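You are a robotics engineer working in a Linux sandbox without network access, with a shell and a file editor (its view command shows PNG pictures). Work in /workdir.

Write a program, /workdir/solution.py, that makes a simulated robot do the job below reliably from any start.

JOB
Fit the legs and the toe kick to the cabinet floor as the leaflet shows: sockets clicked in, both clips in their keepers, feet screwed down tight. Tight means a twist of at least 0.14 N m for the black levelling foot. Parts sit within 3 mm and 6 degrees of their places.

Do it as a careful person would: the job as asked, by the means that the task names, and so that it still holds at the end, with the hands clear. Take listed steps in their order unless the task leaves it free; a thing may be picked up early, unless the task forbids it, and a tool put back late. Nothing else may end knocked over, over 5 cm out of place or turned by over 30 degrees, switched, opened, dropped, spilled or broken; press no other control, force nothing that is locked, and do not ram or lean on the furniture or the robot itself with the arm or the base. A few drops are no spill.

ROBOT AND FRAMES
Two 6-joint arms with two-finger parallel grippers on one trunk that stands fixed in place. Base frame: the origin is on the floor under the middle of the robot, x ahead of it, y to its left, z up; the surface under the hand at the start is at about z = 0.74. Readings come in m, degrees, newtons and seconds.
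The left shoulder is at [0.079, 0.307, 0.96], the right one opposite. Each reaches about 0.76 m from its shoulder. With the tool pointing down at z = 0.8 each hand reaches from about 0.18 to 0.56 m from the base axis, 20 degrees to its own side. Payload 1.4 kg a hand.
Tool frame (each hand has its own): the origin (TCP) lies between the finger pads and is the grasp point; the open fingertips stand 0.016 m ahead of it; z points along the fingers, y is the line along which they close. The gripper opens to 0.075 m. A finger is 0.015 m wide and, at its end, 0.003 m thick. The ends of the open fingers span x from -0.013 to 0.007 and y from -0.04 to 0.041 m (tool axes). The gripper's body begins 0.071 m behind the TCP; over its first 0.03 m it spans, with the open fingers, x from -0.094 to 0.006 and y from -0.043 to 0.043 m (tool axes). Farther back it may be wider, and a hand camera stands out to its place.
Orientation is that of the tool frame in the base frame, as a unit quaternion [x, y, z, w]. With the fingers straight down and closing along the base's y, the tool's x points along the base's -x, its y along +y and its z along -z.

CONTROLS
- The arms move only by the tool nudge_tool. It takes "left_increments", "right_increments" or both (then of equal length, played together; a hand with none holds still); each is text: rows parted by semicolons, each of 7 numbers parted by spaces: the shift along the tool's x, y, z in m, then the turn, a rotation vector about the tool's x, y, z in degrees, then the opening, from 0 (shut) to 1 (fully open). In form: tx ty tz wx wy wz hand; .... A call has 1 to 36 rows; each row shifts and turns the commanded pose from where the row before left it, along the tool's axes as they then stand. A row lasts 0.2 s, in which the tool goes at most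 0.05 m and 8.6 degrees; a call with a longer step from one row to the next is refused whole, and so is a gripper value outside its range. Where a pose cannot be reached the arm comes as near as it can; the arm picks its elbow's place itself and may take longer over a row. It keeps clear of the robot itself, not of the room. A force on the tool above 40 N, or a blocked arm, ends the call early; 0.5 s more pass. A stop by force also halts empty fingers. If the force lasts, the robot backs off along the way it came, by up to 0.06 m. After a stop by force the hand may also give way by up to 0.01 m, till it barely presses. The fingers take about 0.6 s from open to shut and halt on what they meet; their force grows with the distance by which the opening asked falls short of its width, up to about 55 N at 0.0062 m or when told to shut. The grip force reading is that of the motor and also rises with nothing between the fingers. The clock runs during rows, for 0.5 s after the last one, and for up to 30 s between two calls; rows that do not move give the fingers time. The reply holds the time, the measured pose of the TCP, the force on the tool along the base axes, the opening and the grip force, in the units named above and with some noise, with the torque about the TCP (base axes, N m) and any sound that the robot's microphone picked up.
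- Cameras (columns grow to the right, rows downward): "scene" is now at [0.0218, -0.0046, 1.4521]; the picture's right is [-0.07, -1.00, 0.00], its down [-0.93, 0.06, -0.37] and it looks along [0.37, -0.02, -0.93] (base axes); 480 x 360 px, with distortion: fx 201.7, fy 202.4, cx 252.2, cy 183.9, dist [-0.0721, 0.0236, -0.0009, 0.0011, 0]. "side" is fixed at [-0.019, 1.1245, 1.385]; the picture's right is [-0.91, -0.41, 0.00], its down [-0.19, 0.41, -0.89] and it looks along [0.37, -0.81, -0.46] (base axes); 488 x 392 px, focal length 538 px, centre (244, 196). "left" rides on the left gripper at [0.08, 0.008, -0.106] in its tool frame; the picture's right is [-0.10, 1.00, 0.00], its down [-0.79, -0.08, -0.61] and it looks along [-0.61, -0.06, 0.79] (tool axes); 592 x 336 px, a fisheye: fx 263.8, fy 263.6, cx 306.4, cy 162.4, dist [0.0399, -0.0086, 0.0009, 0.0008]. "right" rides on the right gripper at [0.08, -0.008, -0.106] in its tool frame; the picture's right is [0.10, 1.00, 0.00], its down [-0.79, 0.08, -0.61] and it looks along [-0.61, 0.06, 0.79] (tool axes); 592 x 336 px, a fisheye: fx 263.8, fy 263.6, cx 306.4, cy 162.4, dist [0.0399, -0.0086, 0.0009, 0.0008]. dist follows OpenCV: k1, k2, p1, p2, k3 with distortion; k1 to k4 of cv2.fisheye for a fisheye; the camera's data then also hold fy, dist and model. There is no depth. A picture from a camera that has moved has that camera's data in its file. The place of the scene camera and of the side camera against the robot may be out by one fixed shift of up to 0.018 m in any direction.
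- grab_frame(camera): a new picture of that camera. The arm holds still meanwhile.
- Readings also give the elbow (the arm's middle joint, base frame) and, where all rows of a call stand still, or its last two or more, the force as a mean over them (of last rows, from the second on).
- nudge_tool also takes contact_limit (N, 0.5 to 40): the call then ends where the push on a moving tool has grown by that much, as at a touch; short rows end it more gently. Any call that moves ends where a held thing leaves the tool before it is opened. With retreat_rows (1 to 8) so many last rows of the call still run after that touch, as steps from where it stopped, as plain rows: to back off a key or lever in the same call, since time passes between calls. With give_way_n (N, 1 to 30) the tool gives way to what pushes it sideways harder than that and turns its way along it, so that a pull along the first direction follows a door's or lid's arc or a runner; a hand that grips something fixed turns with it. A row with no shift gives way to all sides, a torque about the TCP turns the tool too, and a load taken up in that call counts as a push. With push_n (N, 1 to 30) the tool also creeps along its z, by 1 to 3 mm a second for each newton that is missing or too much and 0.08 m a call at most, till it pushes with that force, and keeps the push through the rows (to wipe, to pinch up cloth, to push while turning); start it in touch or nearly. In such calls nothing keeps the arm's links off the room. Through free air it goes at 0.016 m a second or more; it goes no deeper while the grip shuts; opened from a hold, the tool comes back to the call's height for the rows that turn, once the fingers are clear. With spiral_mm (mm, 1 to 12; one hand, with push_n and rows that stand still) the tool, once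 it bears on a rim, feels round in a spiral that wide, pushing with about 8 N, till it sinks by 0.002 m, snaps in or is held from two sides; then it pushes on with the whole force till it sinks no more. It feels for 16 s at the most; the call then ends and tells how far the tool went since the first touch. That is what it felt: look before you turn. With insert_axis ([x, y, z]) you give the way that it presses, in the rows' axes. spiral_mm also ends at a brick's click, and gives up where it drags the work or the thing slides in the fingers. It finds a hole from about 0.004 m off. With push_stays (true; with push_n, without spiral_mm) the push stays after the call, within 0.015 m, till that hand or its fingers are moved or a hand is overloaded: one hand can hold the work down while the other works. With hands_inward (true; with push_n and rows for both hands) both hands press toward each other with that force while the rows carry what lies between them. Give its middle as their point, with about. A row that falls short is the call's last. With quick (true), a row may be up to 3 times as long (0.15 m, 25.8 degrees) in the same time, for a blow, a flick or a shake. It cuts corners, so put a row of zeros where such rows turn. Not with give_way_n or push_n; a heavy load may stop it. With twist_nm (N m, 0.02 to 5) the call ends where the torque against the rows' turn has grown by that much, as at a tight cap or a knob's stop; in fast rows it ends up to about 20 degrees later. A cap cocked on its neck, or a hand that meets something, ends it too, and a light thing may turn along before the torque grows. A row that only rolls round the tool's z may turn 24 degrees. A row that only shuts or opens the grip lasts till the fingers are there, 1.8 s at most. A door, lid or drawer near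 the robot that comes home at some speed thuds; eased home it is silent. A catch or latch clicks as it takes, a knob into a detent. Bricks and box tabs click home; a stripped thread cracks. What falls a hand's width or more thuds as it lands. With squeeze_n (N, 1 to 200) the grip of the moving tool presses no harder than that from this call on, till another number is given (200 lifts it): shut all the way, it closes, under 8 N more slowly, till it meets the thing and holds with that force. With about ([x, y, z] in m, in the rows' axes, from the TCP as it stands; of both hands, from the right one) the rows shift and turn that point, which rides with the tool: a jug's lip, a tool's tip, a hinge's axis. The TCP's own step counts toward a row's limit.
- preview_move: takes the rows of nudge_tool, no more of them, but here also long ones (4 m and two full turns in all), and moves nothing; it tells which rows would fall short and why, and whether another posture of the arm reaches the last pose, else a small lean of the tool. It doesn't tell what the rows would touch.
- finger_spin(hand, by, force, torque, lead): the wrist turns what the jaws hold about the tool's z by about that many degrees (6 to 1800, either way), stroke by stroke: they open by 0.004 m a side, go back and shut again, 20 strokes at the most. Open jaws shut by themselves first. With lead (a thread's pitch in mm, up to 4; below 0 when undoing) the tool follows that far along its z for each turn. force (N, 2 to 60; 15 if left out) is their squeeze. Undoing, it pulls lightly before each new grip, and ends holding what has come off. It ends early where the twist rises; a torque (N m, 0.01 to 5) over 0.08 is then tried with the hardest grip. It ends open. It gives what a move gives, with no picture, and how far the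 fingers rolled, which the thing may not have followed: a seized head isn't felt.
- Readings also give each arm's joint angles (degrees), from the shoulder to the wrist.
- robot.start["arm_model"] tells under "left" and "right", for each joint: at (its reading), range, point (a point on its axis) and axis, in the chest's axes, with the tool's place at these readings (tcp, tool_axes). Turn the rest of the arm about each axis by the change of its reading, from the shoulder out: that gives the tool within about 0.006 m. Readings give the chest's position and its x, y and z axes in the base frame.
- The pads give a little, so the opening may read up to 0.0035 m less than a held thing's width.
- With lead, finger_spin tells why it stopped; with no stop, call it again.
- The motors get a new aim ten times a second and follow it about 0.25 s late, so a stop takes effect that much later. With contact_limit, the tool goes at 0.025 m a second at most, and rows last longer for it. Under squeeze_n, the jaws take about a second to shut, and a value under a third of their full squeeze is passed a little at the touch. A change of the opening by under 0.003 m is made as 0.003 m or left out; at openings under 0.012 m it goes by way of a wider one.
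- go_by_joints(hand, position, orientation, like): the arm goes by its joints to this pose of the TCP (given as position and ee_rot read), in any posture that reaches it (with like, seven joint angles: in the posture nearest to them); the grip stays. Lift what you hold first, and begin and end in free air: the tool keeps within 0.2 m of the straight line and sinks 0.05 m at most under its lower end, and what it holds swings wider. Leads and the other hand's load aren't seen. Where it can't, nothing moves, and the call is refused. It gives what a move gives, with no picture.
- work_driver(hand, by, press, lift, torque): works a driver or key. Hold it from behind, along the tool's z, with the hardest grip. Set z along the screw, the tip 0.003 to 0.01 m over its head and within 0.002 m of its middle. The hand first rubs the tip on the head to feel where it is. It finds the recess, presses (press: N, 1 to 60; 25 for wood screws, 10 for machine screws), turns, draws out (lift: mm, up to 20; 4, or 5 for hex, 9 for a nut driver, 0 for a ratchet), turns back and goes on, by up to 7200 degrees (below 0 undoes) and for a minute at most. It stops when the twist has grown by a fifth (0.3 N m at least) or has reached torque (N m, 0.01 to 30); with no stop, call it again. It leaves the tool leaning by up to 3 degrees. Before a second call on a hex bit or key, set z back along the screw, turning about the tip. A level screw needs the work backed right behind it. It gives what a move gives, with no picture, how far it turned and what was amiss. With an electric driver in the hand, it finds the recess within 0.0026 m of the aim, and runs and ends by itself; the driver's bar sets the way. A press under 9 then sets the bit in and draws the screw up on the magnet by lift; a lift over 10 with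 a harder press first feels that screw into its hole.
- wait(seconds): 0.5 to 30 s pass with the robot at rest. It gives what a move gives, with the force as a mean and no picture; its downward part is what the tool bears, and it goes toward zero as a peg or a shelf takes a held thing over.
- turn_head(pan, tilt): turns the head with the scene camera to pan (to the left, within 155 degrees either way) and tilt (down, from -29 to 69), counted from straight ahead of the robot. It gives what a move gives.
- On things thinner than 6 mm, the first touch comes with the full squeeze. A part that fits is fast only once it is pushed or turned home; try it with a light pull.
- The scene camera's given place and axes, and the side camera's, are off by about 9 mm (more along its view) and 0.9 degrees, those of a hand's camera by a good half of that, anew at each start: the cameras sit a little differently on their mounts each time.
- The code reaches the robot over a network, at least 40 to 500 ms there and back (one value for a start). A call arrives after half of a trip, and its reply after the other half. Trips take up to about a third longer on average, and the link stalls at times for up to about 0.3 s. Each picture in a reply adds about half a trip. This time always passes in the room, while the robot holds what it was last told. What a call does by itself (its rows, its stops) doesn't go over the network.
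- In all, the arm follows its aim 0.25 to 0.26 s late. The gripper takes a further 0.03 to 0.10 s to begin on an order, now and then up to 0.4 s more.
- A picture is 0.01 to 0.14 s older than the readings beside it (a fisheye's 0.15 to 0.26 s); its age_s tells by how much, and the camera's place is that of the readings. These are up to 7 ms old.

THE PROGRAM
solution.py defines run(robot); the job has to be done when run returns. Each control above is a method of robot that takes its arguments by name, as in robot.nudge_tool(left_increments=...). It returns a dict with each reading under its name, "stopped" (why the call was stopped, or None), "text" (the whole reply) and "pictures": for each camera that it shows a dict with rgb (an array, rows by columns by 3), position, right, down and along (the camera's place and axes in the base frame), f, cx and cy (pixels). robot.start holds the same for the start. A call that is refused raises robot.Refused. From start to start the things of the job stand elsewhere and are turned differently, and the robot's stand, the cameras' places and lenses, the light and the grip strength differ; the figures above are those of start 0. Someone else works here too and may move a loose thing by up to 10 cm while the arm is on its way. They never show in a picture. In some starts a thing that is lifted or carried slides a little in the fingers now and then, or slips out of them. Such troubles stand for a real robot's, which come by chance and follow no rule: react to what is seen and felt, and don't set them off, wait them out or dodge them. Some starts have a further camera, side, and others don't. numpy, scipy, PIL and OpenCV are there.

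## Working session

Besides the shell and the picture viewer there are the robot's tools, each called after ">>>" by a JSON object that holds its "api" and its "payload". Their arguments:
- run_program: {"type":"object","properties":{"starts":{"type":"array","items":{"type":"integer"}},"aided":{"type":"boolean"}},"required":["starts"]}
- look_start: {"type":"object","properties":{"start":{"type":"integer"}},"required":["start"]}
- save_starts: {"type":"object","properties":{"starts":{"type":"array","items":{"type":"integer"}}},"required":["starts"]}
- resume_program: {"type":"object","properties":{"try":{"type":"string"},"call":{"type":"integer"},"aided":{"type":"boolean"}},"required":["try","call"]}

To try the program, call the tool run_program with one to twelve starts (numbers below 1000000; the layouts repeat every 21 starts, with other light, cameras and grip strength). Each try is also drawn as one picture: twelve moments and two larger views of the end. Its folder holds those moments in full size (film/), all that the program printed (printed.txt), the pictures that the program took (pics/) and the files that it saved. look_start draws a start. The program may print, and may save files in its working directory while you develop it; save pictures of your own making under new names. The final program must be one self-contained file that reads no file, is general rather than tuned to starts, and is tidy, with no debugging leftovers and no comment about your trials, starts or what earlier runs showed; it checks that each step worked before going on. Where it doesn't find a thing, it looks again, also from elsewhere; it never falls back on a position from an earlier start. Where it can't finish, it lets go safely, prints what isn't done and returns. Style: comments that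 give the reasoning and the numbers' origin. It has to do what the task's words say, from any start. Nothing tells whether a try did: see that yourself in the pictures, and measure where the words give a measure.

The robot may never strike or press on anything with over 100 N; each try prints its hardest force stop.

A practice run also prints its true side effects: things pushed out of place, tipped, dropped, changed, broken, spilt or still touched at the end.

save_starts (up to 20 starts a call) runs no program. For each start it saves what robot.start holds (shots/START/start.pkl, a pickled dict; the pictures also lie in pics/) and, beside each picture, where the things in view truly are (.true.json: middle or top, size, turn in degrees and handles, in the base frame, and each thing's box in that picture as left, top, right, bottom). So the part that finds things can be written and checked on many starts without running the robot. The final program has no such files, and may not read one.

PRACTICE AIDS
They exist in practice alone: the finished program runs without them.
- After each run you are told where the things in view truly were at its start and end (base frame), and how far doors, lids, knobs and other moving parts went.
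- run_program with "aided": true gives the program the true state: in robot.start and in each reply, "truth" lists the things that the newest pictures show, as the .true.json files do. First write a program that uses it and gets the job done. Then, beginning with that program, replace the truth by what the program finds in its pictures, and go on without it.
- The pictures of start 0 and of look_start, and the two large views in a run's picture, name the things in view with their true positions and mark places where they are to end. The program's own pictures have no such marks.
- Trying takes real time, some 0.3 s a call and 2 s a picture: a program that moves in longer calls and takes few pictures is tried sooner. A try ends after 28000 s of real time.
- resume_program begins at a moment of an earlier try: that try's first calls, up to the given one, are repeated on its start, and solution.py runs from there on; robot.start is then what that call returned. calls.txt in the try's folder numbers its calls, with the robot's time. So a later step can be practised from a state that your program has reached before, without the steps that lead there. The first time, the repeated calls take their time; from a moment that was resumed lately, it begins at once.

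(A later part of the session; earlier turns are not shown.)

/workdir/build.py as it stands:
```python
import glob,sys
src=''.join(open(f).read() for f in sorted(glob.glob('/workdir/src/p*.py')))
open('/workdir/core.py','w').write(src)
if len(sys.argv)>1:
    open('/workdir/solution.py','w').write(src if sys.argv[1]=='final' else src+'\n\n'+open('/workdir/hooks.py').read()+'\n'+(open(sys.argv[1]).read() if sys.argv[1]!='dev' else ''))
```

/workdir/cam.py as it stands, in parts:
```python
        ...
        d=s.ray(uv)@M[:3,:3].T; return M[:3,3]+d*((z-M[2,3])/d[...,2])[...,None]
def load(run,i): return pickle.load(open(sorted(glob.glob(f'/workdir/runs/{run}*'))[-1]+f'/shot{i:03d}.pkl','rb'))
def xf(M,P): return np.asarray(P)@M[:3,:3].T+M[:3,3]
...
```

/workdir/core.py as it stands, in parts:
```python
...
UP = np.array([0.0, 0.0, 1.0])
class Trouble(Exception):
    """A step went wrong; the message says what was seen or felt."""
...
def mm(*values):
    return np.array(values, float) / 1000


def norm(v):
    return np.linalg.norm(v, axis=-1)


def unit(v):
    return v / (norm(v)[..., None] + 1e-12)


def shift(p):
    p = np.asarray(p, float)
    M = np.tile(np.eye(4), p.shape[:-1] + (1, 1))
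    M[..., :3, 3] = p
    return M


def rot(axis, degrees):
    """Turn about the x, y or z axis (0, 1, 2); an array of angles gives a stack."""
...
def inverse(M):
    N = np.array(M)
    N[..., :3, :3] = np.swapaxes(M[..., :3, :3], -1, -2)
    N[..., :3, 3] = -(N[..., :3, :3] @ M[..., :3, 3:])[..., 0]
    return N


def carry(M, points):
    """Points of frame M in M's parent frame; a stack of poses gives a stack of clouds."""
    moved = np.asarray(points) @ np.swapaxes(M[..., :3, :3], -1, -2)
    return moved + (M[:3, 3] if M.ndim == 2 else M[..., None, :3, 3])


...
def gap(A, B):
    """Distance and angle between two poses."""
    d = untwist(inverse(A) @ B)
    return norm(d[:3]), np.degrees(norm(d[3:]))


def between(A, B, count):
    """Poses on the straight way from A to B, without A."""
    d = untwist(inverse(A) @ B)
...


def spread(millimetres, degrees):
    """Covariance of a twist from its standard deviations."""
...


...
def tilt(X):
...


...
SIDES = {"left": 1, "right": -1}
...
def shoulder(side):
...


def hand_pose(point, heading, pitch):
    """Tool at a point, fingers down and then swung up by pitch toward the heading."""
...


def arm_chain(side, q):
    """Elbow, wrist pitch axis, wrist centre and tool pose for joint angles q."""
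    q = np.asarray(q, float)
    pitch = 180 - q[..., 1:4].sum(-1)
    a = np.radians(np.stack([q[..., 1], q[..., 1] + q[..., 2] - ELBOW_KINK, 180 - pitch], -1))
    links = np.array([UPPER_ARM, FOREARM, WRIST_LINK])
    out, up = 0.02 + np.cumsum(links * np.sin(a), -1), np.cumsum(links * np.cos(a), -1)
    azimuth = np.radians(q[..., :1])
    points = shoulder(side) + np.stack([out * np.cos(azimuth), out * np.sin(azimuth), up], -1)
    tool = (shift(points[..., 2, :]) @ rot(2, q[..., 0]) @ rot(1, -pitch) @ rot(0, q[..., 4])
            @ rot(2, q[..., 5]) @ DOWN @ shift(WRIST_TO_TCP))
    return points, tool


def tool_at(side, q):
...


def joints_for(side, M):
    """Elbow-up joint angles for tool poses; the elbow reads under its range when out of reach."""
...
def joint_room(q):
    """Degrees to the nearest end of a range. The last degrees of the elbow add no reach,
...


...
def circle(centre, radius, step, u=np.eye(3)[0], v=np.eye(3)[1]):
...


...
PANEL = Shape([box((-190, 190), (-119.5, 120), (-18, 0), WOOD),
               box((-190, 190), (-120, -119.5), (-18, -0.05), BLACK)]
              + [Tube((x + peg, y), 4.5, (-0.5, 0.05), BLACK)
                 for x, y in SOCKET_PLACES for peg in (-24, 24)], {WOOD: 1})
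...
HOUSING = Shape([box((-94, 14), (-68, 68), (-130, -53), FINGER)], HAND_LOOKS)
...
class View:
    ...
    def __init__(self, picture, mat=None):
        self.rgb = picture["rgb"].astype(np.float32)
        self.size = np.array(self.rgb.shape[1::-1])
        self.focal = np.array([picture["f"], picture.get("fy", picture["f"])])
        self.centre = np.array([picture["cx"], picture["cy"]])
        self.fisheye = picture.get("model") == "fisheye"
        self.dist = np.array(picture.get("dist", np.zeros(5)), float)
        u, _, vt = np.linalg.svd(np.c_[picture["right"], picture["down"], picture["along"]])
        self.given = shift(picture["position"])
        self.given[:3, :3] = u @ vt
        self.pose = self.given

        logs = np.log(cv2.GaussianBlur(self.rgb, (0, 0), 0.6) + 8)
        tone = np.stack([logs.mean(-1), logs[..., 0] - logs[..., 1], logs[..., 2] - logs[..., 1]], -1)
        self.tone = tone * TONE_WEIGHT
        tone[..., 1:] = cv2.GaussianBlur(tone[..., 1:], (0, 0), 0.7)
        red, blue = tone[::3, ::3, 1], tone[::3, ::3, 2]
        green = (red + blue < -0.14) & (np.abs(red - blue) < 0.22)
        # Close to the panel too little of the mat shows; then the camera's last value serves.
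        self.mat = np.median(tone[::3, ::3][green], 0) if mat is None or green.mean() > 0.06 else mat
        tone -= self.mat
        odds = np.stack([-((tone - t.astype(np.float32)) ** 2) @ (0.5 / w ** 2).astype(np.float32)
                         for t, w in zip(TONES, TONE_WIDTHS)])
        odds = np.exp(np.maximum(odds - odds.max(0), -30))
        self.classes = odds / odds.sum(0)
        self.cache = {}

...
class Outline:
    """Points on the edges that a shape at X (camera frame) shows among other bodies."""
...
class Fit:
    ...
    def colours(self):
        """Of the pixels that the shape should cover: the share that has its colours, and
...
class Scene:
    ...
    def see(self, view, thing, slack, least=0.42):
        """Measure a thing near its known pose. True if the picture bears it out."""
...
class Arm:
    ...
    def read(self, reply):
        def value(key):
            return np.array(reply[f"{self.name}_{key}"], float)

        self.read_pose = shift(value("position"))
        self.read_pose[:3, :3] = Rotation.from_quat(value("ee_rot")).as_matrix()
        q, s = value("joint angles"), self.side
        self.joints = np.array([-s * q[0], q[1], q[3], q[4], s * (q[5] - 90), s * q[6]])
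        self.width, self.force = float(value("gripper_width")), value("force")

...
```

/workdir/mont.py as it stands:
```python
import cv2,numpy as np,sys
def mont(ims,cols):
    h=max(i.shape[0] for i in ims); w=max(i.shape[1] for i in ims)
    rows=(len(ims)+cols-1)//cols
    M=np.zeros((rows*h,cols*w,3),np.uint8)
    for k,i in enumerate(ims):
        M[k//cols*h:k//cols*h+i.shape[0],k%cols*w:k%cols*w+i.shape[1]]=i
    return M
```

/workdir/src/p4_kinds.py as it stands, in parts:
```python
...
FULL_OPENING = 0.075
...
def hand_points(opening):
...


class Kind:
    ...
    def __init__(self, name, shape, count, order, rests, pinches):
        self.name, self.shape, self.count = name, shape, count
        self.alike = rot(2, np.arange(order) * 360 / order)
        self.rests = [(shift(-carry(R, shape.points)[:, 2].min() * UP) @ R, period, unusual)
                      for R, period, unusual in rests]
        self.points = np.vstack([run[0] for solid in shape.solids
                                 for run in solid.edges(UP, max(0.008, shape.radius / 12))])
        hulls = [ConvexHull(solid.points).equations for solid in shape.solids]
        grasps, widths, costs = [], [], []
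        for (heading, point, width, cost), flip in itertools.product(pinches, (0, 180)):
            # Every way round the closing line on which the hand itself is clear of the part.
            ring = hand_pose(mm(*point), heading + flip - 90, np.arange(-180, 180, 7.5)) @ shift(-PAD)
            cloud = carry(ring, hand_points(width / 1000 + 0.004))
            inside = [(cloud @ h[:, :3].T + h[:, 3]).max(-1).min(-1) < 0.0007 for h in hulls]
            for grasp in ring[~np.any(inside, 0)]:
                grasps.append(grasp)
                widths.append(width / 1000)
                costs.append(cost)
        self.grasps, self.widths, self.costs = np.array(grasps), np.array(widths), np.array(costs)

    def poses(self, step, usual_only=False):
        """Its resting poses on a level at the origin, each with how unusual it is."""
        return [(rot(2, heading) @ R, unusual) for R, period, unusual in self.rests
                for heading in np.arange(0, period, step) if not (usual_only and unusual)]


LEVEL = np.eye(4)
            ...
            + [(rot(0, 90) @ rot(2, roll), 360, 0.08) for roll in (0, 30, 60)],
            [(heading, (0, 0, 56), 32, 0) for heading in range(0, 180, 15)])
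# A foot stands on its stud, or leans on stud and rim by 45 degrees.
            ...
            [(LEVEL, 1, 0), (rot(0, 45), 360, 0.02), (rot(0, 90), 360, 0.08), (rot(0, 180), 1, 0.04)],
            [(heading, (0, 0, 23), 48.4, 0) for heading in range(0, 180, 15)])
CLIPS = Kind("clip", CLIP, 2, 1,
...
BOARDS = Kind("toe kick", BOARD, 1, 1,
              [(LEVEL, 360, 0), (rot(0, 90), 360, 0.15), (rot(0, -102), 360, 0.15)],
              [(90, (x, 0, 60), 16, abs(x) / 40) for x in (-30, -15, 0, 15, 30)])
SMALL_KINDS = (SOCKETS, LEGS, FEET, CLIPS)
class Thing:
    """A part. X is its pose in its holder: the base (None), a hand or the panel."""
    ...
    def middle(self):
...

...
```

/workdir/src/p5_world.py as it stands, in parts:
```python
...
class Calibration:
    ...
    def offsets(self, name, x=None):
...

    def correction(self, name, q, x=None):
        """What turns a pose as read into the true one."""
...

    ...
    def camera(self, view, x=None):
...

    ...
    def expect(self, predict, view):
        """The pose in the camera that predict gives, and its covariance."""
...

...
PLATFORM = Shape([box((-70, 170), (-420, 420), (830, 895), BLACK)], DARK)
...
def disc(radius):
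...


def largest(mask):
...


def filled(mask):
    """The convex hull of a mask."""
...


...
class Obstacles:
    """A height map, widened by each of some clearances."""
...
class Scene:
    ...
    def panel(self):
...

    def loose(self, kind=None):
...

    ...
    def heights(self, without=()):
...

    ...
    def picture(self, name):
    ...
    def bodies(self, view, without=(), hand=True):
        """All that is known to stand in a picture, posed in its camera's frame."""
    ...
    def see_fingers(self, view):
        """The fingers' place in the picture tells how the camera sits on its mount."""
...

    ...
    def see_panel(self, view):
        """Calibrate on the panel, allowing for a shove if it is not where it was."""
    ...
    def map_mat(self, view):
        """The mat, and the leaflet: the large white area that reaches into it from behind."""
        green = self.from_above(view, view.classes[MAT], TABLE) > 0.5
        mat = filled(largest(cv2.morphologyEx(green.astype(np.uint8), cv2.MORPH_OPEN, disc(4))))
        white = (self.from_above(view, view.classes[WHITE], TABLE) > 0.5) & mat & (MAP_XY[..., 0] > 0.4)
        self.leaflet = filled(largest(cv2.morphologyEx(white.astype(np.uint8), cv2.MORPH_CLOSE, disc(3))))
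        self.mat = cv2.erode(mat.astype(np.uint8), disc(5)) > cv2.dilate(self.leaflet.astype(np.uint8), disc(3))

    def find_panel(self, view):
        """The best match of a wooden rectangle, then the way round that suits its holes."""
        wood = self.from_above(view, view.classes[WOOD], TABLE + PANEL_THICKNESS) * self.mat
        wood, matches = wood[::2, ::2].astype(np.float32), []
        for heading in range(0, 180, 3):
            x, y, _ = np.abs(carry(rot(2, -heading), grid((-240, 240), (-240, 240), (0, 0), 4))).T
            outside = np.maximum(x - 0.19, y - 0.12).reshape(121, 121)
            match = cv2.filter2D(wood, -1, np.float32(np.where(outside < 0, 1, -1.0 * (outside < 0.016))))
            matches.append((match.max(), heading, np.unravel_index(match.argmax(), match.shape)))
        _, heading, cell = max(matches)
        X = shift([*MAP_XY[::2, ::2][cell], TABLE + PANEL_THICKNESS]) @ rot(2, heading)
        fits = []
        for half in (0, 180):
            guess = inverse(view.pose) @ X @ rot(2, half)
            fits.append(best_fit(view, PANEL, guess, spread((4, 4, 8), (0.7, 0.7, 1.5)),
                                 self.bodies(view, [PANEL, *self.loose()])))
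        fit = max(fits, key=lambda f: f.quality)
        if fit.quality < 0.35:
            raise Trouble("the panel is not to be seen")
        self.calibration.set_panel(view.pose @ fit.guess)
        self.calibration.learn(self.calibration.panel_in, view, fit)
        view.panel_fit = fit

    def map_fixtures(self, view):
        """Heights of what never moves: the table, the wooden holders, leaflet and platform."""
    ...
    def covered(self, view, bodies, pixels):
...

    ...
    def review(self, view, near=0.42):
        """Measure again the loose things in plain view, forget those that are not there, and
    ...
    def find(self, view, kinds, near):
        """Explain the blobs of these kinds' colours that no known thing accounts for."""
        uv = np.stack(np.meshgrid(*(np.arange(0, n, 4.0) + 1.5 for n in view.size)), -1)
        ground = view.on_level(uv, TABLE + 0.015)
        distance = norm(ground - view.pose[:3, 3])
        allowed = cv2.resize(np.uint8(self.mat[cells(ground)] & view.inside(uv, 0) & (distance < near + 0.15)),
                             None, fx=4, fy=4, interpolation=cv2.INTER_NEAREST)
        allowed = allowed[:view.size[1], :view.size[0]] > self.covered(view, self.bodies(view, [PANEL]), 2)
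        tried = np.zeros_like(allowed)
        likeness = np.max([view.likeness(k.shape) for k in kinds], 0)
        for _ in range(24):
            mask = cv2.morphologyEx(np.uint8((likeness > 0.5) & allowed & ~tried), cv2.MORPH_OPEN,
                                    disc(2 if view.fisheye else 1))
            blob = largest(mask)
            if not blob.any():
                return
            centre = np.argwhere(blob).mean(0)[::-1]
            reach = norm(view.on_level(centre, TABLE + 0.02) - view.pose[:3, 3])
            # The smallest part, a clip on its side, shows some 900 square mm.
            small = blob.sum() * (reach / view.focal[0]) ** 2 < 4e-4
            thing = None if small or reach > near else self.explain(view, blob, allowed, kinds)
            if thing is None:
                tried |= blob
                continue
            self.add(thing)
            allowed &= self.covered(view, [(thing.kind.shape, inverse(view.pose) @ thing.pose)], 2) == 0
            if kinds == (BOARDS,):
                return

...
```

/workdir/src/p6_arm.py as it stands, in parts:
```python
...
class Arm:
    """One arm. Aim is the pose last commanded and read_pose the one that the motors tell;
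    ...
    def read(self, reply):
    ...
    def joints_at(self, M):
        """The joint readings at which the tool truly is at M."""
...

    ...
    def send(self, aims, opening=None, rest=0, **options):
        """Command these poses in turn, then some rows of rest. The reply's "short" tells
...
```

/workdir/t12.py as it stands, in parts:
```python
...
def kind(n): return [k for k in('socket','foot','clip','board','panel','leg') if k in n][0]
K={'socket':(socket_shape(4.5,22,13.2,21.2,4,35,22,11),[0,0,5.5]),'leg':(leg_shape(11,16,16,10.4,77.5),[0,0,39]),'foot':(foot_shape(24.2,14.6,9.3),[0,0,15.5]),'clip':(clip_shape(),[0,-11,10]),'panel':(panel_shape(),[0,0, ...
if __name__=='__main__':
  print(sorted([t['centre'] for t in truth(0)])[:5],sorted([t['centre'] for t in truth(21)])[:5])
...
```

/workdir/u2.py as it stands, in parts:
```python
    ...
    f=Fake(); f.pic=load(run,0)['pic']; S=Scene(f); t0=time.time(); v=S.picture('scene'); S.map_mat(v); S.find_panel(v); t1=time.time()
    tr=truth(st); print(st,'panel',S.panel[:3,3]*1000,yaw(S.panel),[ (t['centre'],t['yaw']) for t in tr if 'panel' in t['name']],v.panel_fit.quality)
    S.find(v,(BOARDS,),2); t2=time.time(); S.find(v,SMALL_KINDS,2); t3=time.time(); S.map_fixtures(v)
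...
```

View /workdir/tmp/a.png

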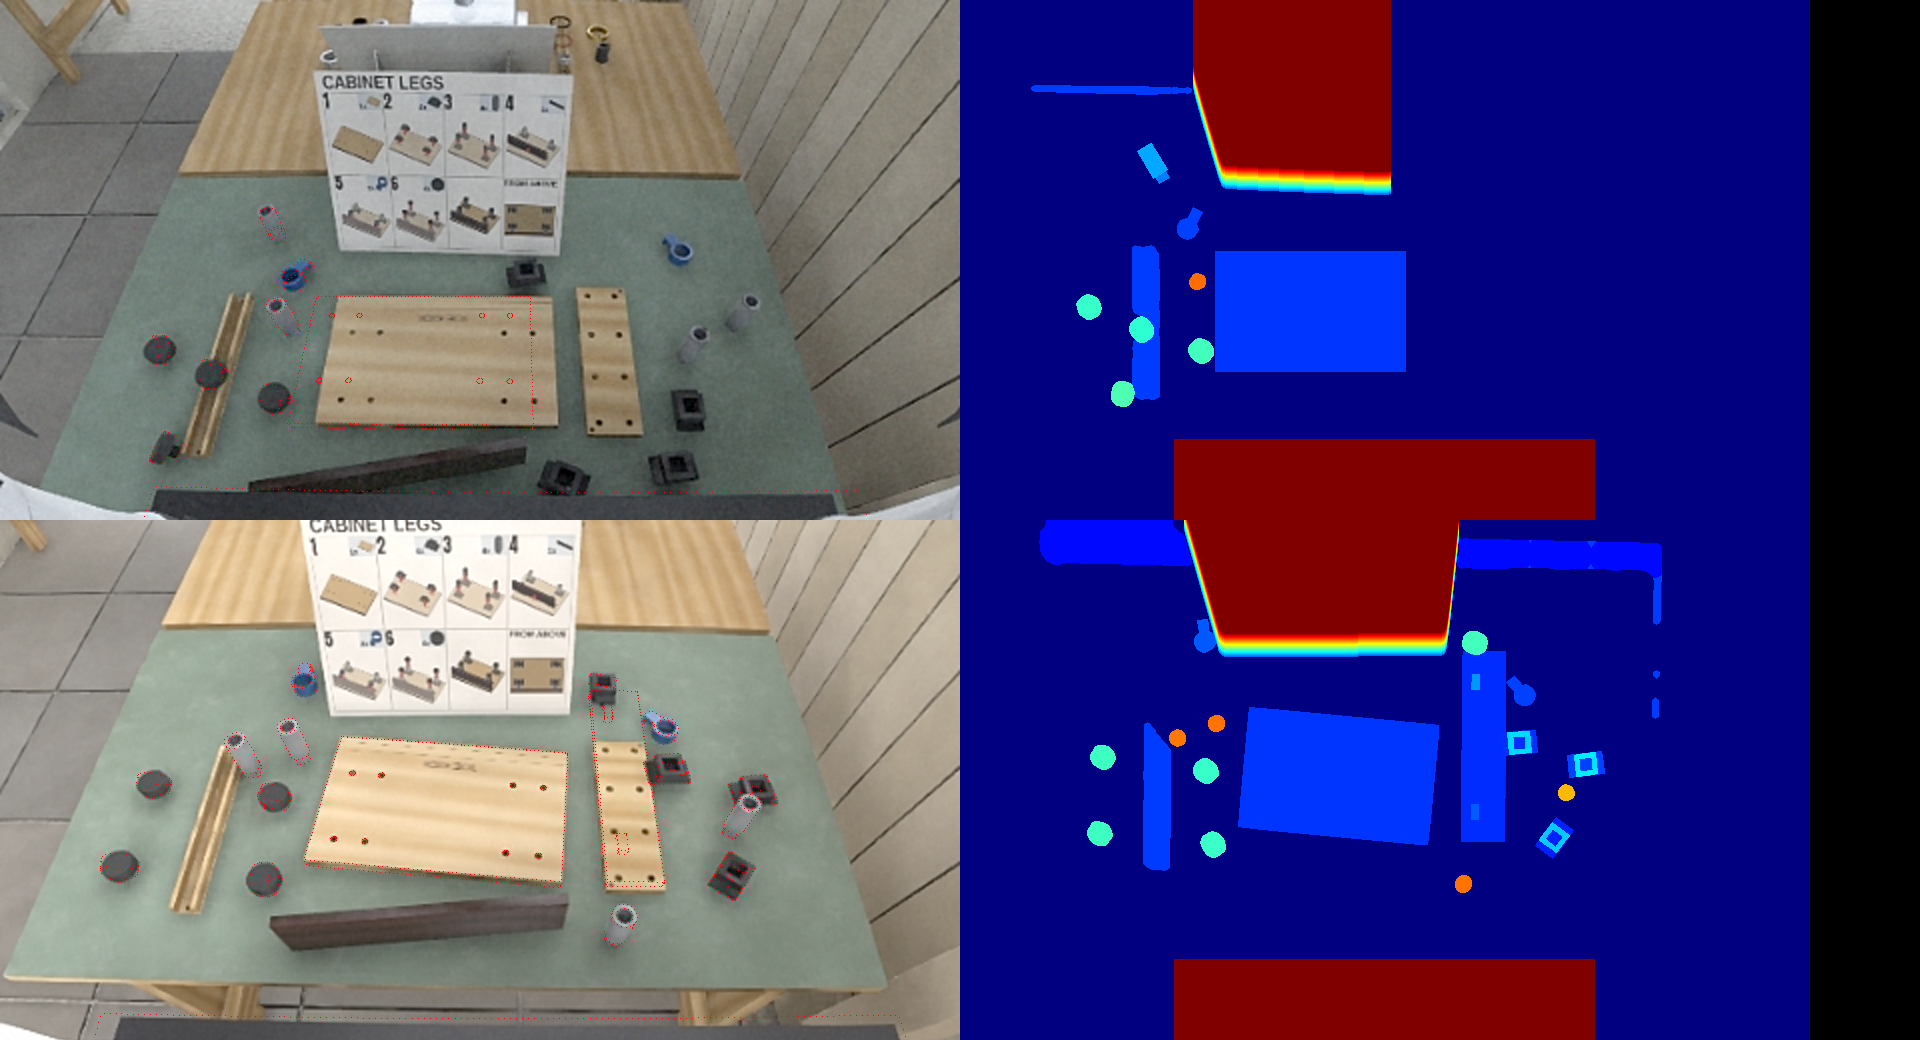

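```bash
cd /workdir; python3 - <<'EOF'
import re
def sub(f,a,b,n=1):
    s=open(f).read(); assert s.count(a)>=1,(f,a); open(f,'w').write(s.replace(a,b) if n==0 else s.replace(a,b,n))
f='src/p5_world.py'
sub(f,"mat = filled(largest(cv2.morphologyEx(green.astype(np.uint8), cv2.MORPH_OPEN, disc(4))))",
"""green = cv2.morphologyEx(green.astype(np.uint8), cv2.MORPH_OPEN, disc(6))
        mat = filled(green & largest(cv2.dilate(green, disc(30))))""")
sub(f,"""        view.panel_fit = fit
""","")
sub(f,"""        allowed = allowed[:view.size[1], :view.size[0]] > self.covered(view, self.bodies(view, [PANEL]), 2)
""","""        known = self.bodies(view, [] if kinds == (BOARDS,) else [PANEL])
        allowed = allowed[:view.size[1], :view.size[0]] > self.covered(view, known, 2)
""")
f='src/p4_kinds.py'
sub(f,"""              [(LEVEL, 360, 0), (rot(0, 90), 360, 0.15), (rot(0, -102), 360, 0.15)],
""","""              [(LEVEL, 360, 0)],
""")
sub(f,"""            # Every way round the closing line on which the hand itself is clear of the part.
""","""            if (heading + flip) % 360 >= 360 / order:
                continue
            # Every way round the closing line on which the hand itself is clear of the part.
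""")
sub(f,"[(heading, (0, 0, 23), 48.4, 0) for heading in range(0, 180, 15)])","[(0, (0, 0, 23), 48.4, 0)])")
sub(f,"for heading in range(0, 180, 15)])","for heading in range(0, 90, 15)])")
sub(f,"""    def poses(self, step, usual_only=False):""","""    def poses(self, step):""")
sub(f,""" if not (usual_only and unusual)]""","]")
EOF
cat >> src/p6_arm.py <<'EOF'

    def as_read(self, M):
        return inverse(self.scene.calibration.correction(self.name, self.joints_at(M))) @ M

    def follow(self, poses, opening=None, rest=1):
        """Go through true poses in free air."""
        reply = self.send([self.as_read(M) for M in poses], opening, rest)
        if reply["short"]:
            raise Trouble(f"the {self.name} arm was stopped on its way: {reply['stopped'] or 'out of reach'}")

    # -- finding a way

    @property
    def load(self):
        return next((thing for thing in self.scene.things if thing.holder is self), None)

    def points(self, opening):
        """Points of the hand and of what it holds, in the tool frame."""
        if self.load is None:
            return hand_points(opening)
        return np.vstack([hand_points(self.width), carry(self.load.X, self.load.kind.points)])

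    def route(self, goal, opening):
        """A way up and out of the present pose, across by the joints, and down to the goal."""
        obstacles = Obstacles(self.scene.heights())
        points = np.vstack([self.points(opening), self.points(self.opening)])

        def ways_out(M):
            outward = unit((M[:3, 3] - shoulder(self.side)) * [1, 1, 0])
            for up, out in itertools.product((0, 0.025, 0.05, 0.08, 0.12, 0.17, 0.23),
                                             (0, -0.04, -0.09, -0.15, 0.04, 0.09)):
                way = np.array(between(M, shift(up * UP + out * outward) @ M, 6 if up or out else 1))
                q = self.joints_at(way)
                # Straight up nothing can be in the way.
                if joint_room(q).min() > min(1, joint_room(self.joints_at(M)) - 0.01) and (
                        not out or obstacles.level(carry(way, points), 0.004).min() >= 2):
                    yield up + 1.5 * abs(out), list(way), q[-1] + self.scene.calibration.offsets(self.name)

        pairs = sorted(itertools.product(ways_out(self.pose), list(ways_out(goal))),
                       key=lambda pair: pair[0][0] + pair[1][0])
        for margin, level in ((0.025, 5), (0.012, 3)):
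            for (_, up, first), (_, down, last) in pairs:
                across = tool_at(self.side, np.linspace(first, last, 3 + int(np.abs(last - first).max() / 2)))
                if obstacles.level(carry(across, points), margin).min() >= level:
                    return thinned([self.pose, *up, *across, *down[::-1], goal])
        raise Trouble(f"no free way for the {self.name} hand")

    def travel(self, goal, opening=None):
        """Go to a pose in free air; the other arm gets out of the way first."""
        for other in self.scene.arms.values():
            if other is not self and gap(goal, self.home)[0] > 0.01:
                other.park()
        opening = self.opening if opening is None else opening
        self.follow(self.route(goal, opening), opening, rest=2)

    @property
    def home(self):
        """Beside the robot, out of the head camera's view of the table."""
        return hand_pose((0.16, 0.52 * self.side, 1.0), 60 * self.side, 0)

    def park(self):
        if gap(self.pose, self.home)[0] > 0.04:
            self.travel(self.home)

    def view_point(self, point, distance, heading=None):
        """Go where the tool points at a place from a distance. That puts the place into the
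        half of the picture that the fingers leave free."""
        headings, pitches, nearer = (a.ravel() for a in np.meshgrid(
            np.arange(-180, 180, 15), np.arange(-20, 61, 10), (0, 0.05, 0.1, 0.16)))
        poses = hand_pose(point, headings, pitches) @ shift(np.outer(distance + nearer, -UP))
        q = self.joints_at(poses)
        cost = (pitches / 40) ** 2 + 12 * nearer + np.abs(q[:, 4]) / 60 + (
            np.abs(q[:, 5]) / 200 if heading is None else np.abs(q[:, 5] - heading) / 15)
        fit = np.flatnonzero(joint_room(q) > 6)
        fit = fit[Obstacles(self.scene.heights()).level(carry(poses[fit], self.points(FULL_OPENING)), 0.03) == 5]
        if not len(fit):
            raise Trouble(f"the {self.name} camera cannot get a view")
        self.travel(poses[fit[cost[fit].argmin()]], None if self.load else FULL_OPENING)


def thinned(poses):
    """As few of the poses as keep the steps within a row's length; corners stay."""
    kept = [poses[0]]
    for before, pose, after in zip(poses, poses[1:], poses[2:]):
        distance, angle = gap(kept[-1], after)
        so_far, on = pose[:3, 3] - kept[-1][:3, 3], after[:3, 3] - pose[:3, 3]
        if distance > 0.035 or angle > 7.5 or (min(norm(so_far), norm(on)) > 0.001
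                                               and unit(so_far) @ unit(on) < 0.8):
            kept.append(pose)
    return kept[1:] + [poses[-1]]
EOF
cat > src/p7_survey.py <<'EOF'


# ------------------------------------------------------------------------------------ survey

class Survey(Scene):
    """The scene together with the arms that go and look at it."""

    def __init__(self, robot):
        super().__init__(robot)
        self.arms = {name: Arm(name, self) for name in SIDES}

    def look(self, arm):
        view = self.picture(arm.name)
        self.see_panel(view)
        self.review(view)
        return view

    def overview(self):
        for arm in self.arms.values():
            arm.park()
        return self.picture("scene")

    def begin(self):
        # The hands start well above the table and go outward and back from there.
        for arm in self.arms.values():
            ends = joints_for(arm.side, np.array([arm.aim, arm.home]))
            arm.follow(thinned(tool_at(arm.side, np.linspace(*ends, 30))))
        self.robot.turn_head(pan=0, tilt=62)
        view = self.picture("scene")
        self.map_mat(view)
        self.find_panel(view)
        self.map_fixtures(view)
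        self.find(view, (BOARDS,), 2)
        self.find(view, SMALL_KINDS, 2)
        for arm in self.arms.values():
            self.calibrate(arm)
            view.pose = self.calibration.camera(view)
            self.map_mat(view)
            self.map_fixtures(view)
            self.inspect(arm)
        self.map_fixtures(view)

    def calibrate(self, arm):
        """Views of the panel with the wrist turned three ways sort out the joints' errors."""
        for roll in (0, 70, -70):
            arm.view_point(self.panel[:3, 3] + mm(-30, 60 * arm.side, 0), 0.19, roll)
            view = self.picture(arm.name)
            self.see_fingers(view)
            self.see_panel(view)

    def inspect(self, arm):
        """Take a closer look at what only the head has seen on this arm's side."""
        for _ in range(8):
            rough = [t for t in self.loose() if t.seen_from > 0.6 and t.kind is not BOARDS
                     and t.middle[1] * arm.side > 0]
            if not rough:
                return
            thing = min(rough, key=lambda t: norm(t.middle - arm.pose[:3, 3]))
            near = [t.middle for t in rough if norm(t.middle - thing.middle) < 0.16]
            arm.view_point(np.mean(near, 0), 0.16)
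            self.look(arm)
            if thing in self.things:
                thing.seen_from = 0.59
EOF
cat > hooks.py <<'EOF'
# ---- development hooks
import time as _time, pickle as _pickle, json as _json, glob as _glob, os as _os, traceback as _tb
np.set_printoptions(precision=1,suppress=True,linewidth=220)
_LOG=open('log.txt','w',buffering=1); _T0=_time.time(); _ST=int(_os.getcwd().split('start')[-1].split('_')[0])
def log(*a): print('%4.0f'%(_time.time()-_T0),*a,file=_LOG)
def kname(n): return [k for k in('socket','foot','clip','board','panel','leg') if k in n][0].replace('board','toe kick')
def yaw(X): return np.degrees(np.arctan2(X[1,0],X[0,0]))
def fmt(X): return '%s %s'%(np.round(X[:3,3]*1000,1),np.round(np.degrees(Rotation.from_matrix(X[:3,:3]).as_rotvec()),1))
_CENTRE={'socket':5.5,'leg':39,'foot':15.5}
class Dev:
    truth=[]; pics=0; calls=0; scene=None; last=None
def truth0():
    T={}
    for f in _glob.glob(f'/workdir/shots/{_ST%21}/pics/*.true.json'):
        for t in _json.load(open(f))['things']: T[(t['name'],tuple(t['centre']))]=t
    return list(T.values())
def versus(t,tr):
    if not tr: return '%s %s t%.0f'%(t.kind.name,np.round(t.middle*1000).astype(int),tilt(t.pose))
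    u=min(tr,key=lambda u:norm(u['centre']-t.middle)); per=360/len(t.kind.alike); dy=(yaw(t.pose)-u['yaw']+per/2)%per-per/2
    return '%s%s %s y%.0f t%.0f/%d d%.2f'%(t.kind.name,'' if kname(u['name'])==t.kind.name else '!='+kname(u['name']),np.round((t.middle-u['centre'])*1000).astype(int),dy if per>20 else 0,tilt(t.pose),u['tilt'],t.seen_from)
def panel_versus(S,tr):
    for u in tr:
        if 'panel' in u['name']: return 'panel err %s %.1f'%(np.round((S.panel[:3,3]-u['centre'])*1000-[0,0,9],1),(yaw(S.panel)-u['yaw']+180)%360-180)
def draw(v,bodies,s=2):
    im=cv2.resize((255*(v.rgb[:,:,::-1]/255.)**0.7).astype('uint8'),None,fx=s,fy=s,interpolation=cv2.INTER_CUBIC)
    for i,(sh,X) in enumerate(bodies):
        if sh in (HOUSING,PLATFORM): continue
        for p in Outline(v,sh,X,bodies[:i]+bodies[i+1:],1).uv: cv2.circle(im,tuple(int(a) for a in np.round((p+.5)*s-.5)),0,(0,0,255),-1)
    return np.ascontiguousarray(im[::-1,::-1] if v.fisheye else im)
def state(S):
    import copy
    c=S.calibration
    return dict(cal=dict(c.__dict__),mat=S.mat,fixed=S.fixed,mats=dict(S.mats),
      things=[(t.kind.name,t.X,t.cov,t.seen_from,None if t.holder is None else 'panel' if t.holder is c else t.holder.name) for t in S.things],
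      arms={n:{k:v for k,v in a.__dict__.items() if k!='scene'} for n,a in S.arms.items()})
def restore(S,d):
    S.calibration.__dict__.update(d['cal']); S.mat,S.fixed,S.mats=d['mat'],d['fixed'],d['mats']; K={k.name:k for k in(*SMALL_KINDS,BOARDS)}; S.things=[]
    for n,a in d['arms'].items(): S.arms[n].__dict__.update(a)
    for k,X,cov,sf,h in d['things']:
        t=Thing(K[k],X,cov,sf); t.holder=None if h is None else S.calibration if h=='panel' else S.arms[h]; S.things.append(t)
def dump(o,name):
    import gzip
    with gzip.open(name,'wb',1) as f: _pickle.dump(o,f)
def undump(name):
    import gzip
    return _pickle.load(gzip.open(name,'rb'))
class Spy:
    def __init__(s,robot): s.r=robot; s.start=robot.start; s.Refused=robot.Refused; Dev.truth=robot.start.get('truth',[])
    def __getattr__(s,name):
        def f(**k):
            r=getattr(s.r,name)(**k); Dev.calls+=1
            if name=='grab_frame': Dev.pic=r['pictures'][k['camera']]; Dev.truth=r.get('truth',[])
            extra=[l for l in r['text'].split('\n') if not l.startswith(('t:','left_','right_','left joints','right joints','chest','head pan'))]
            if extra and name!='grab_frame': log('  call',Dev.calls,name,{a:b for a,b in k.items() if 'incr' not in a},' | '.join(extra)[:400])
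            return r
        return f
def wrap(cls,name):
    def deco(g):
        old=getattr(cls,name); setattr(cls,name,lambda *a,**k:g(old,*a,**k))
    return deco
@wrap(Scene,'picture')
def _(old,S,name):
    v=old(S,name); Dev.pics+=1; v.number=Dev.pics; Dev.scene=S
    d=state(S); d['mat']=d['fixed']=None
    dump(dict(pic=Dev.pic,name=name,state=d,truth=Dev.truth),'v%03d.gz'%Dev.pics); log('picture',Dev.pics,name,'call',Dev.calls); return v
@wrap(Calibration,'learn')
def _(old,c,predict,view,fit):
    X,cov=c.expect(predict,view); old(c,predict,view,fit)
    log('  learn',predict.__name__,'q%.2f s%.2f n%.0f'%(fit.quality,fit.score,fit.support),fmt(inverse(X)@fit.X),'off',c.offsets(view.name) if view.name in SIDES else '',panel_versus(Dev.scene,Dev.truth) if c.panel is not None else '')
@wrap(Scene,'see')
def _(old,S,view,thing,*a,**k):
    X=thing.pose; r=old(S,view,thing,*a,**k); f=Dev.last
    log('  see',r,'q%.2f s%.2f n%.0f c%.2f'%(f.quality,f.score,f.support,f.colours()[0] if f.support else 0),fmt(inverse(X)@thing.pose),versus(thing,Dev.truth)); return r
@wrap(Scene,'add')
def _(old,S,thing):
    old(S,thing)
    if thing.seen_from<0.6 or thing.kind is BOARDS: log('  add',versus(thing,Dev.truth))
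_best_fit=best_fit
def best_fit(*a,**k):
    Dev.last=_best_fit(*a,**k); return Dev.last
def guarded(f):
    def run(robot):
        try: f(Spy(robot))
        except Exception: log(_tb.format_exc()); print(_tb.format_exc()[-300:])
    return run
EOF
cat > e2.py <<'EOF'
@guarded
def run(robot):
    S=Survey(robot); S.begin(); tr=truth0()
    log('END',panel_versus(S,tr),len(S.things),'; '.join(versus(t,tr) for t in S.things))
    dump(state(S),'survey.gz')
EOF
python3 build.py e2.py; sed -i 's/,v.panel_fit.quality//' u2.py; OMP_NUM_THREADS=1 python3 u2.py | cut -c1-200
```

```text
[('socket', 212, 260), ('leg', 288, 72), ('foot', 48, 62), ('clip', 582, 98), ('toe kick', 196, 404)] 246
2 panel [420.5 108.4 758. ] 89.99310410705064 [([0.414, 0.094, 0.749], 90.0)]
15 toe kick [ 6 15  0] y1 t2/0 d0.76; socket [ 5 16  1] y-2 t1/0 d0.78; socket [ 7 16 -1] y-2 t0/0 d0.83; foot!=socket [ 7 14  0] y0 t0/0 d0.92; clip [ 8 14 -1] y2 t0/0 d0.99; clip [ 2 18  1] y-7 t1/0
14 panel [536.8  91.6 758.1] 84.62564101340907 [([0.525, 0.102, 0.749], 85.0)]
15 toe kick [11 -9 -1] y-1 t0/0 d0.77; leg [ 13 -15  -7] y8 t1/0 d0.92; socket [  7 -10   0] y-1 t1/0 d0.86; foot!=socket [13 -8 -2] y0 t45/3 d0.94; leg [  9 -10   0] y40 t2/0 d0.77; leg [ 14 -10  -1]
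0 panel [500.5 -78.6 758.1] -95.01260661530489 [([0.513, -0.071, 0.749], -95.0)]
15 toe kick [-10  -6  -2] y-0 t1/0 d0.76; socket [-15  -6   1] y-0 t1/0 d0.99; foot!=socket [-17  -3   2] y0 t44/31 d0.86; leg [-12  -8  -3] y5 t1/0 d0.94; clip [-11  -9   0] y1 t0/0 d0.94; leg [-8 -5
3 panel [446.9  37.2 758. ] -89.54310750223226 [([0.46, 0.04, 0.749], -90.0)]
15 toe kick [-11  -5   1] y1 t1/0 d0.75; leg [-10  -1  -1] y29 t1/0 d0.93; socket [-10  -4   0] y2 t32/31 d0.78; clip [-12  -1   1] y-2 t0/0 d0.91; leg [-7 -3 -1] y14 t1/0 d0.86; leg [-11  -1  -1] y18
```

>>> {"api": "run_program", "payload": {"starts": [2,3], "aided": true}}

```text
start 2: the program ran to its end; ended at 83 s after 31 calls; force stops 0; side effects: none; picture: runs/010_start2/film.png
truly, at the start (base frame, m): cabinet floor panel middle [0.414, 0.094, 0.749], turned 90.0 degrees; grey cabinet leg middle [0.682, 0.429, 0.779], turned -175.0 degrees; grey cabinet leg middle [0.472, 0.36, 0.779], turned -69.0 degrees; grey cabinet leg middle [0.424, -0.32, 0.779], turned 102.0 degrees; grey cabinet leg middle [0.488, -0.42, 0.779], turned 33.0 degrees; blue toe kick clip middle [0.587, 0.375, 0.75], turned 59.0 degrees; blue toe kick clip middle [0.653, -0.342, 0.75], turned 116.0 degrees; brown toe kick board middle [0.217, 0.145, 0.782], turned -80.0 degrees; black leg socket middle [0.321, -0.304, 0.756], turned -179.0 degrees; black levelling foot middle [0.334, 0.355, 0.755], turned -46.0 degrees; black leg socket middle [0.227, -0.268, 0.756], turned 96.0 degrees; black levelling foot middle [0.419, 0.575, 0.755], turned -105.0 degrees; black leg socket middle [0.208, -0.102, 0.756], turned 68.0 degrees; black levelling foot middle [0.247, 0.508, 0.757], turned -140.0 degrees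; black leg socket middle [0.584, -0.051, 0.756], turned -82.0 degrees; black levelling foot middle [0.372, 0.467, 0.76], turned -162.0 degrees
truly, at the end (base frame, m): cabinet floor panel middle [0.414, 0.094, 0.749], turned 90.0 degrees; grey cabinet leg middle [0.682, 0.429, 0.779], turned -175.0 degrees; grey cabinet leg middle [0.472, 0.36, 0.779], turned -69.0 degrees; grey cabinet leg middle [0.424, -0.32, 0.779], turned 102.0 degrees; grey cabinet leg middle [0.488, -0.42, 0.779], turned 33.0 degrees; blue toe kick clip middle [0.587, 0.375, 0.75], turned 59.0 degrees; blue toe kick clip middle [0.653, -0.342, 0.75], turned 116.0 degrees; brown toe kick board middle [0.217, 0.145, 0.782], turned -80.0 degrees; black leg socket middle [0.321, -0.304, 0.756], turned -179.0 degrees; black levelling foot middle [0.334, 0.355, 0.755], turned -46.0 degrees; black leg socket middle [0.227, -0.268, 0.756], turned 96.0 degrees; black levelling foot middle [0.419, 0.575, 0.755], turned -105.0 degrees; black leg socket middle [0.208, -0.102, 0.756], turned 68.0 degrees; black levelling foot middle [0.247, 0.508, 0.757], turned -140.0 degrees; black leg socket middle [0.584, -0.051, 0.756], turned -82.0 degrees; black levelling foot middle [0.372, 0.467, 0.76], turned -162.0 degrees

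start 3: the program ran to its end; ended at 70 s after 25 calls; force stops 0; side effects: none; picture: runs/010_start3/film.png
truly, at the start (base frame, m): cabinet floor panel middle [0.46, 0.04, 0.749], turned -90.0 degrees; grey cabinet leg middle [0.554, 0.307, 0.779], turned 77.0 degrees; grey cabinet leg middle [0.638, 0.191, 0.779], turned -94.0 degrees; grey cabinet leg middle [0.382, -0.33, 0.779], turned -45.0 degrees; grey cabinet leg middle [0.525, -0.431, 0.779], turned 146.0 degrees; blue toe kick clip middle [0.649, 0.358, 0.75], turned -92.0 degrees; blue toe kick clip middle [0.502, -0.347, 0.75], turned 95.0 degrees; brown toe kick board middle [0.256, 0.048, 0.782], turned 82.0 degrees; black leg socket middle [0.288, -0.215, 0.756], turned 146.0 degrees; black levelling foot middle [0.269, 0.315, 0.755], turned 24.0 degrees; black leg socket middle [0.716, -0.294, 0.756], turned 66.0 degrees; black levelling foot middle [0.437, 0.541, 0.755], turned 172.0 degrees; black leg socket middle [0.51, -0.235, 0.759], turned -90.0 degrees; black levelling foot middle [0.62, 0.5, 0.755], turned 180.0 degrees; black leg socket middle [0.59, -0.235, 0.759], turned -90.0 degrees; black levelling foot middle [0.375, 0.312, 0.755], turned -97.0 degrees
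truly, at the end (base frame, m): cabinet floor panel middle [0.46, 0.04, 0.749], turned -90.0 degrees; grey cabinet leg middle [0.554, 0.307, 0.779], turned 77.0 degrees; grey cabinet leg middle [0.638, 0.191, 0.779], turned -94.0 degrees; grey cabinet leg middle [0.382, -0.33, 0.779], turned -45.0 degrees; grey cabinet leg middle [0.525, -0.431, 0.779], turned 146.0 degrees; blue toe kick clip middle [0.649, 0.358, 0.75], turned -92.0 degrees; blue toe kick clip middle [0.502, -0.347, 0.75], turned 95.0 degrees; brown toe kick board middle [0.256, 0.048, 0.782], turned 82.0 degrees; black leg socket middle [0.288, -0.215, 0.756], turned 146.0 degrees; black levelling foot middle [0.269, 0.315, 0.755], turned 24.0 degrees; black leg socket middle [0.716, -0.294, 0.756], turned 66.0 degrees; black levelling foot middle [0.437, 0.541, 0.755], turned 172.0 degrees; black leg socket middle [0.51, -0.235, 0.759], turned -90.0 degrees; black levelling foot middle [0.62, 0.5, 0.755], turned 180.0 degrees; black leg socket middle [0.59, -0.235, 0.759], turned -90.0 degrees; black levelling foot middle [0.375, 0.312, 0.755], turned -97.0 degrees
```

```bash
cd /workdir; cut -c1-190 runs/010_start2/log.txt | head -120;  tail -1 runs/010_start3/log.txt
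```

```text
   4 picture 1 scene call 4
   5   learn panel_in q0.90 s0.88 n364 [-2.1 -1.2 -1. ] [-0.8 -0.3 -3.1] off  panel err [ 6.9 13.8 -0. ] 0.0
   7   add toe kick [ 6 15  0] y1 t2/0 d0.77
  16 picture 2 left call 6
  16   learn tool_in q0.70 s0.69 n192 [4.5 3.7 0.1] [-0.1  0.6  0. ] off [-0. -0. -0. -0. -0. -0.] panel err [ 6.9 13.8 -0. ] 0.0
  16   learn panel_in q0.94 s0.94 n473 [-19.7   9.5   1.3] [ 0.1  1.3 -1.2] off [ 0.4  0.  -0.1  0.4  1.3  0.6] panel err [ 0.   4.7 -0.1] -0.1
  18 picture 3 left call 8
  18   learn tool_in q0.72 s0.71 n155 [ 0.1  0.5 -0. ] [0.1 0.1 0. ] off [ 0.4  0.  -0.1  0.4  1.3  0.6] panel err [-0.2  4.5 -0.1] -0.1
  18   learn panel_in q0.92 s0.92 n554 [0.9 1.  0.1] [ 0.1 -0.4 -0. ] off [0.3 0.  0.  0.2 1.  0.9] panel err [-0.4  3.3 -0. ] 0.0
  22 picture 4 left call 10
  22   learn tool_in q0.55 s0.52 n117 [-0.5 -0.7  0. ] [-0.1  0.   0.1] off [ 0.3 -0.   0.   0.3  1.1  0.9] panel err [-0.7  3.3 -0. ] 0.1
  22   learn panel_in q0.93 s0.92 n414 [-3.6  0.2  1.5] [ 0.1  0.8 -0. ] off [0.3 0.  0.  0.4 1.7 0.9] panel err [-0.4  4.1 -0. ] 0.0
  25 picture 5 left call 12
  25   learn panel_in q0.92 s0.92 n387 [ 2.7  1.9 -3.3] [ 0.  -0.4  0.1] off [ 0.2 -0.2  0.1  0.4  1.1  1.2] panel err [-1.4  3.9  0.1] 0.2
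  26   add foot [-1  6 -7] y0 t2/0 d0.31
  26   add leg [ 0  4 -3] y6 t1/0 d0.33
  27   add foot [-1  8 -5] y0 t3/0 d0.36
  27   add clip [-1  4  0] y1 t2/0 d0.38
  30 picture 6 left call 14
  30   learn panel_in q0.91 s0.91 n183 [ 1.5  2.1 -3.1] [ 0.  -0.4 -0.1] off [ 0.2 -0.2  0.1  0.6  1.   1.3] panel err [-1.9  3.7  0. ] 0.2
  30   see False q0.14 s0.13 n11 c0.62 [0. 0. 0.] [0. 0. 0.] foot [ 3 16  1] y0 t45/0 d0.59
  30   see True q0.79 s0.78 n57 c0.85 [ 2.7 -1.9  0.6] [1.  2.3 0.2] foot [ 2  4 -7] y0 t3/0 d0.34
  30   see True q0.86 s0.85 n46 c0.87 [ 3.3 -1.1  0. ] [ 0.5  0.5 -0.1] foot [ 2  6 -5] y0 t3/0 d0.38
  30   see True q0.68 s0.68 n65 c0.84 [ 0.1 -0.3  1.3] [ 0.1 -0.4 -1. ] leg [ 0  3 -2] y5 t1/0 d0.41
  31   add foot [-3  4 -2] y0 t47/45 d0.28
  31   add foot [ 0  2 -5] y0 t4/0 d0.34
  34 picture 7 left call 16
  34   add leg [1 8 2] y-1 t1/0 d0.26
  39 picture 8 right call 19
  40   learn tool_in q0.78 s0.78 n165 [-0.2  3.3 -0.2] [-0.4  0.1 -0.1] off [-0. -0. -0. -0. -0. -0.] panel err [-1.9  3.7  0. ] 0.2
  40   learn panel_in q0.93 s0.89 n523 [ 19.3 -10.4  14.1] [-4.7 -2.2  2.2] off [-1.6  0.9  0.   3.5  1.5 -1.9] panel err [-6.3 -1.8  0.1] -0.8
  42 picture 9 right call 21
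  42   learn panel_in q0.93 s0.92 n427 [ 3.  -0.   2.7] [-0.1 -0.9  0. ] off [-1.4  0.9  0.   3.7  0.9 -2.5] panel err [-6.9 -2.4  0.2] -1.0
  45 picture 10 right call 23
  45   learn tool_in q0.73 s0.71 n156 [ 0.1 -0.9  0.2] [-0.2  0.2 -0.1] off [-1.4  0.9  0.   3.7  1.1 -2.5] panel err [-7.1 -2.6  0.2] -1.0
  45   learn panel_in q0.91 s0.90 n562 [-2.5  0.3  0.1] [-0.2  0.4  0.1] off [-1.5  0.9  0.   3.4  1.4 -2.5] panel err [-7.2 -2.5  0.2] -1.1
  48 picture 11 right call 25
  48   learn panel_in q0.87 s0.86 n139 [ 0.6  3.3 -0.5] [0.2 0.1 0.4] off [-1.5  0.8  0.   3.5  1.1 -2.9] panel err [-7.5 -2.6  0.2] -1.2
  48   add leg [-13  -5  -1] y0 t1/0 d0.42
  50 picture 12 right call 27
  50   learn panel_in q0.86 s0.84 n294 [-2.1  0.8 -5.2] [0.4 0.3 0.1] off [-1.6  0.5 -0.   3.5  1.6 -2.6] panel err [-7.3 -2.9  0. ] -1.0
  50   see True q0.69 s0.69 n49 c0.87 [ 0.4  1.8 -0.7] [ 0.5 -0.1 -2.3] leg [-13  -3  -1] y-2 t1/0 d0.36
  51   add socket [-13  -1  -2] y-1 t1/0 d0.30
  53 picture 13 right call 29
  53   learn panel_in q0.89 s0.88 n104 [-4.2  0.3 -5.6] [ 0.2  0.5 -0.2] off [-1.5  0.4  0.3  3.6  1.8 -2.7] panel err [-8.  -3.3  0.1] -1.1
  54   add leg [-17  -4  -5] y-11 t1/0 d0.31
  54   add clip [-18  -8  -2] y-0 t2/0 d0.39
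  56 picture 14 right call 31
  56   learn panel_in q0.93 s0.92 n389 [ 2.  -4.2  3.4] [-0.5 -0.4 -0. ] off [-1.5  0.9  0.3  3.9  1.5 -2.6] panel err [-7.7 -2.9  0.2] -1.1
  57   add socket [-8 -3 -5] y-1 t1/0 d0.27
  58 END panel err [-7.7 -2.9  0.2] -1.1 13 toe kick [ 6 15  0] y1 t2/0 d0.77; foot [ 2  4 -7] y0 t3/0 d0.34; leg [ 0  3 -2] y5 t1/0 d0.41; foot [ 2  6 -5] y0 t3/0 d0.38; clip [-1  4  0] y1 
  49 END panel err [  7.6 -10.1  -0.3] -1.5 15 toe kick [-11  -5   1] y1 t0/0 d0.75; leg [18  4 -1] y-2 t1/0 d0.31; clip [17  4 -1] y-0 t0/0 d0.38; leg [16  3 -1] y-3 t1/0 d0.36; foot [19  6 -1] y0 t2/0 d0.42; foot [16  2 -2] y0 t0/0 d0.28; foot [19  2 -5] y0 t5/0 d0.32; foot [17  3 -1] y0 t3/0 d0.42; socket [  5 -11  -3] y-2 t0/0 d0.39; socket [  4 -13  -4] y-2 t0/0 d0.32; clip [ -1 -11  -2] y-1 t1/0 d0.29; leg [ -4 -11  -1] y-5 t1/0 d0.33; socket [  1 -17  -2] y-1 t1/0 d0.40; socket [ 2 -5 -2] y-1 t30/31 d0.29; leg [ 1 -8 -3] y8 t1/0 d0.32
```

```bash
cd /workdir; cat > rv.py <<'EOF'
# replay helper: scene + view of picture n of a run
import sys,os,glob
os.environ['OMP_NUM_THREADS']='1'
from mont import mont
_src=open('/workdir/core.py').read(); _h=open('/workdir/hooks.py').read()
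_h=_h.replace("_LOG=open('log.txt','w',buffering=1)","import sys; _LOG=sys.stdout").replace("_ST=int(_os.getcwd().split('start')[-1].split('_')[0])","_ST=0")
_h=_h.replace("@wrap(Scene,'picture')\n","")
exec(compile(_src,'core.py','exec')); exec(compile(_h,'hooks.py','exec'))
class Fake:
    start={f'{n}_{k}':v for n in SIDES for k,v in(('position',[0,0,0]),('ee_rot',[0,0,0,1]),('joint angles',[0]*7),('gripper_width',0),('force',[0]*3))}
    def grab_frame(s,camera): return {'pictures':{camera:s.pic}}
def rdir(run): return glob.glob(f'/workdir/runs/{run}*')[0] if not os.path.isdir(f'/workdir/runs/{run}') else f'/workdir/runs/{run}'
def replay(run,n,cls=None):
    d=undump(rdir(run)+'/v%03d.gz'%n); f=Fake(); f.pic=d['pic']; S=(cls or globals().get('Job',Survey))(f); restore(S,d['state'])
    if os.path.exists(rdir(run)+'/survey.gz'):
        s=undump(rdir(run)+'/survey.gz'); S.mat,S.fixed=s['mat'],s['fixed']
    S.calibration.moved=lambda *a:None
    Dev.truth=d['truth']; Dev.scene=S
    return S,S.picture(d['name'])
def label(im,t): cv2.putText(im,str(t),(4,16),0,0.55,(0,255,255),2); return im
if __name__=='__main__':
    run=sys.argv[1]; ims=[]; s=float(os.environ.get('S',1.3)); raw=os.environ.get('RAW')
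    for n in sys.argv[2:]:
        S,v=replay(run,int(n))
        if not raw and v.name in SIDES:
            log=lambda *a:None
            S.see_panel(v)
            for t in S.things:
                if t.holder is S.arms[v.name]: S.see(v,t,spread(2,3))
        im=draw(v,[] if raw=='2' else S.bodies(v),s)
        if os.environ.get('CROP'):
            x,y,w,h=[int(float(a)*s) for a in os.environ['CROP'].split(',')]; im=np.ascontiguousarray(im[y:y+h,x:x+w])
        ims.append(label(im,n))
    cv2.imwrite('/workdir/tmp/a.png',mont(ims,int(os.environ.get('C',2))))
EOF
python3 rv.py 010_start2 11 12 13 14
```

```text
(no output)
```

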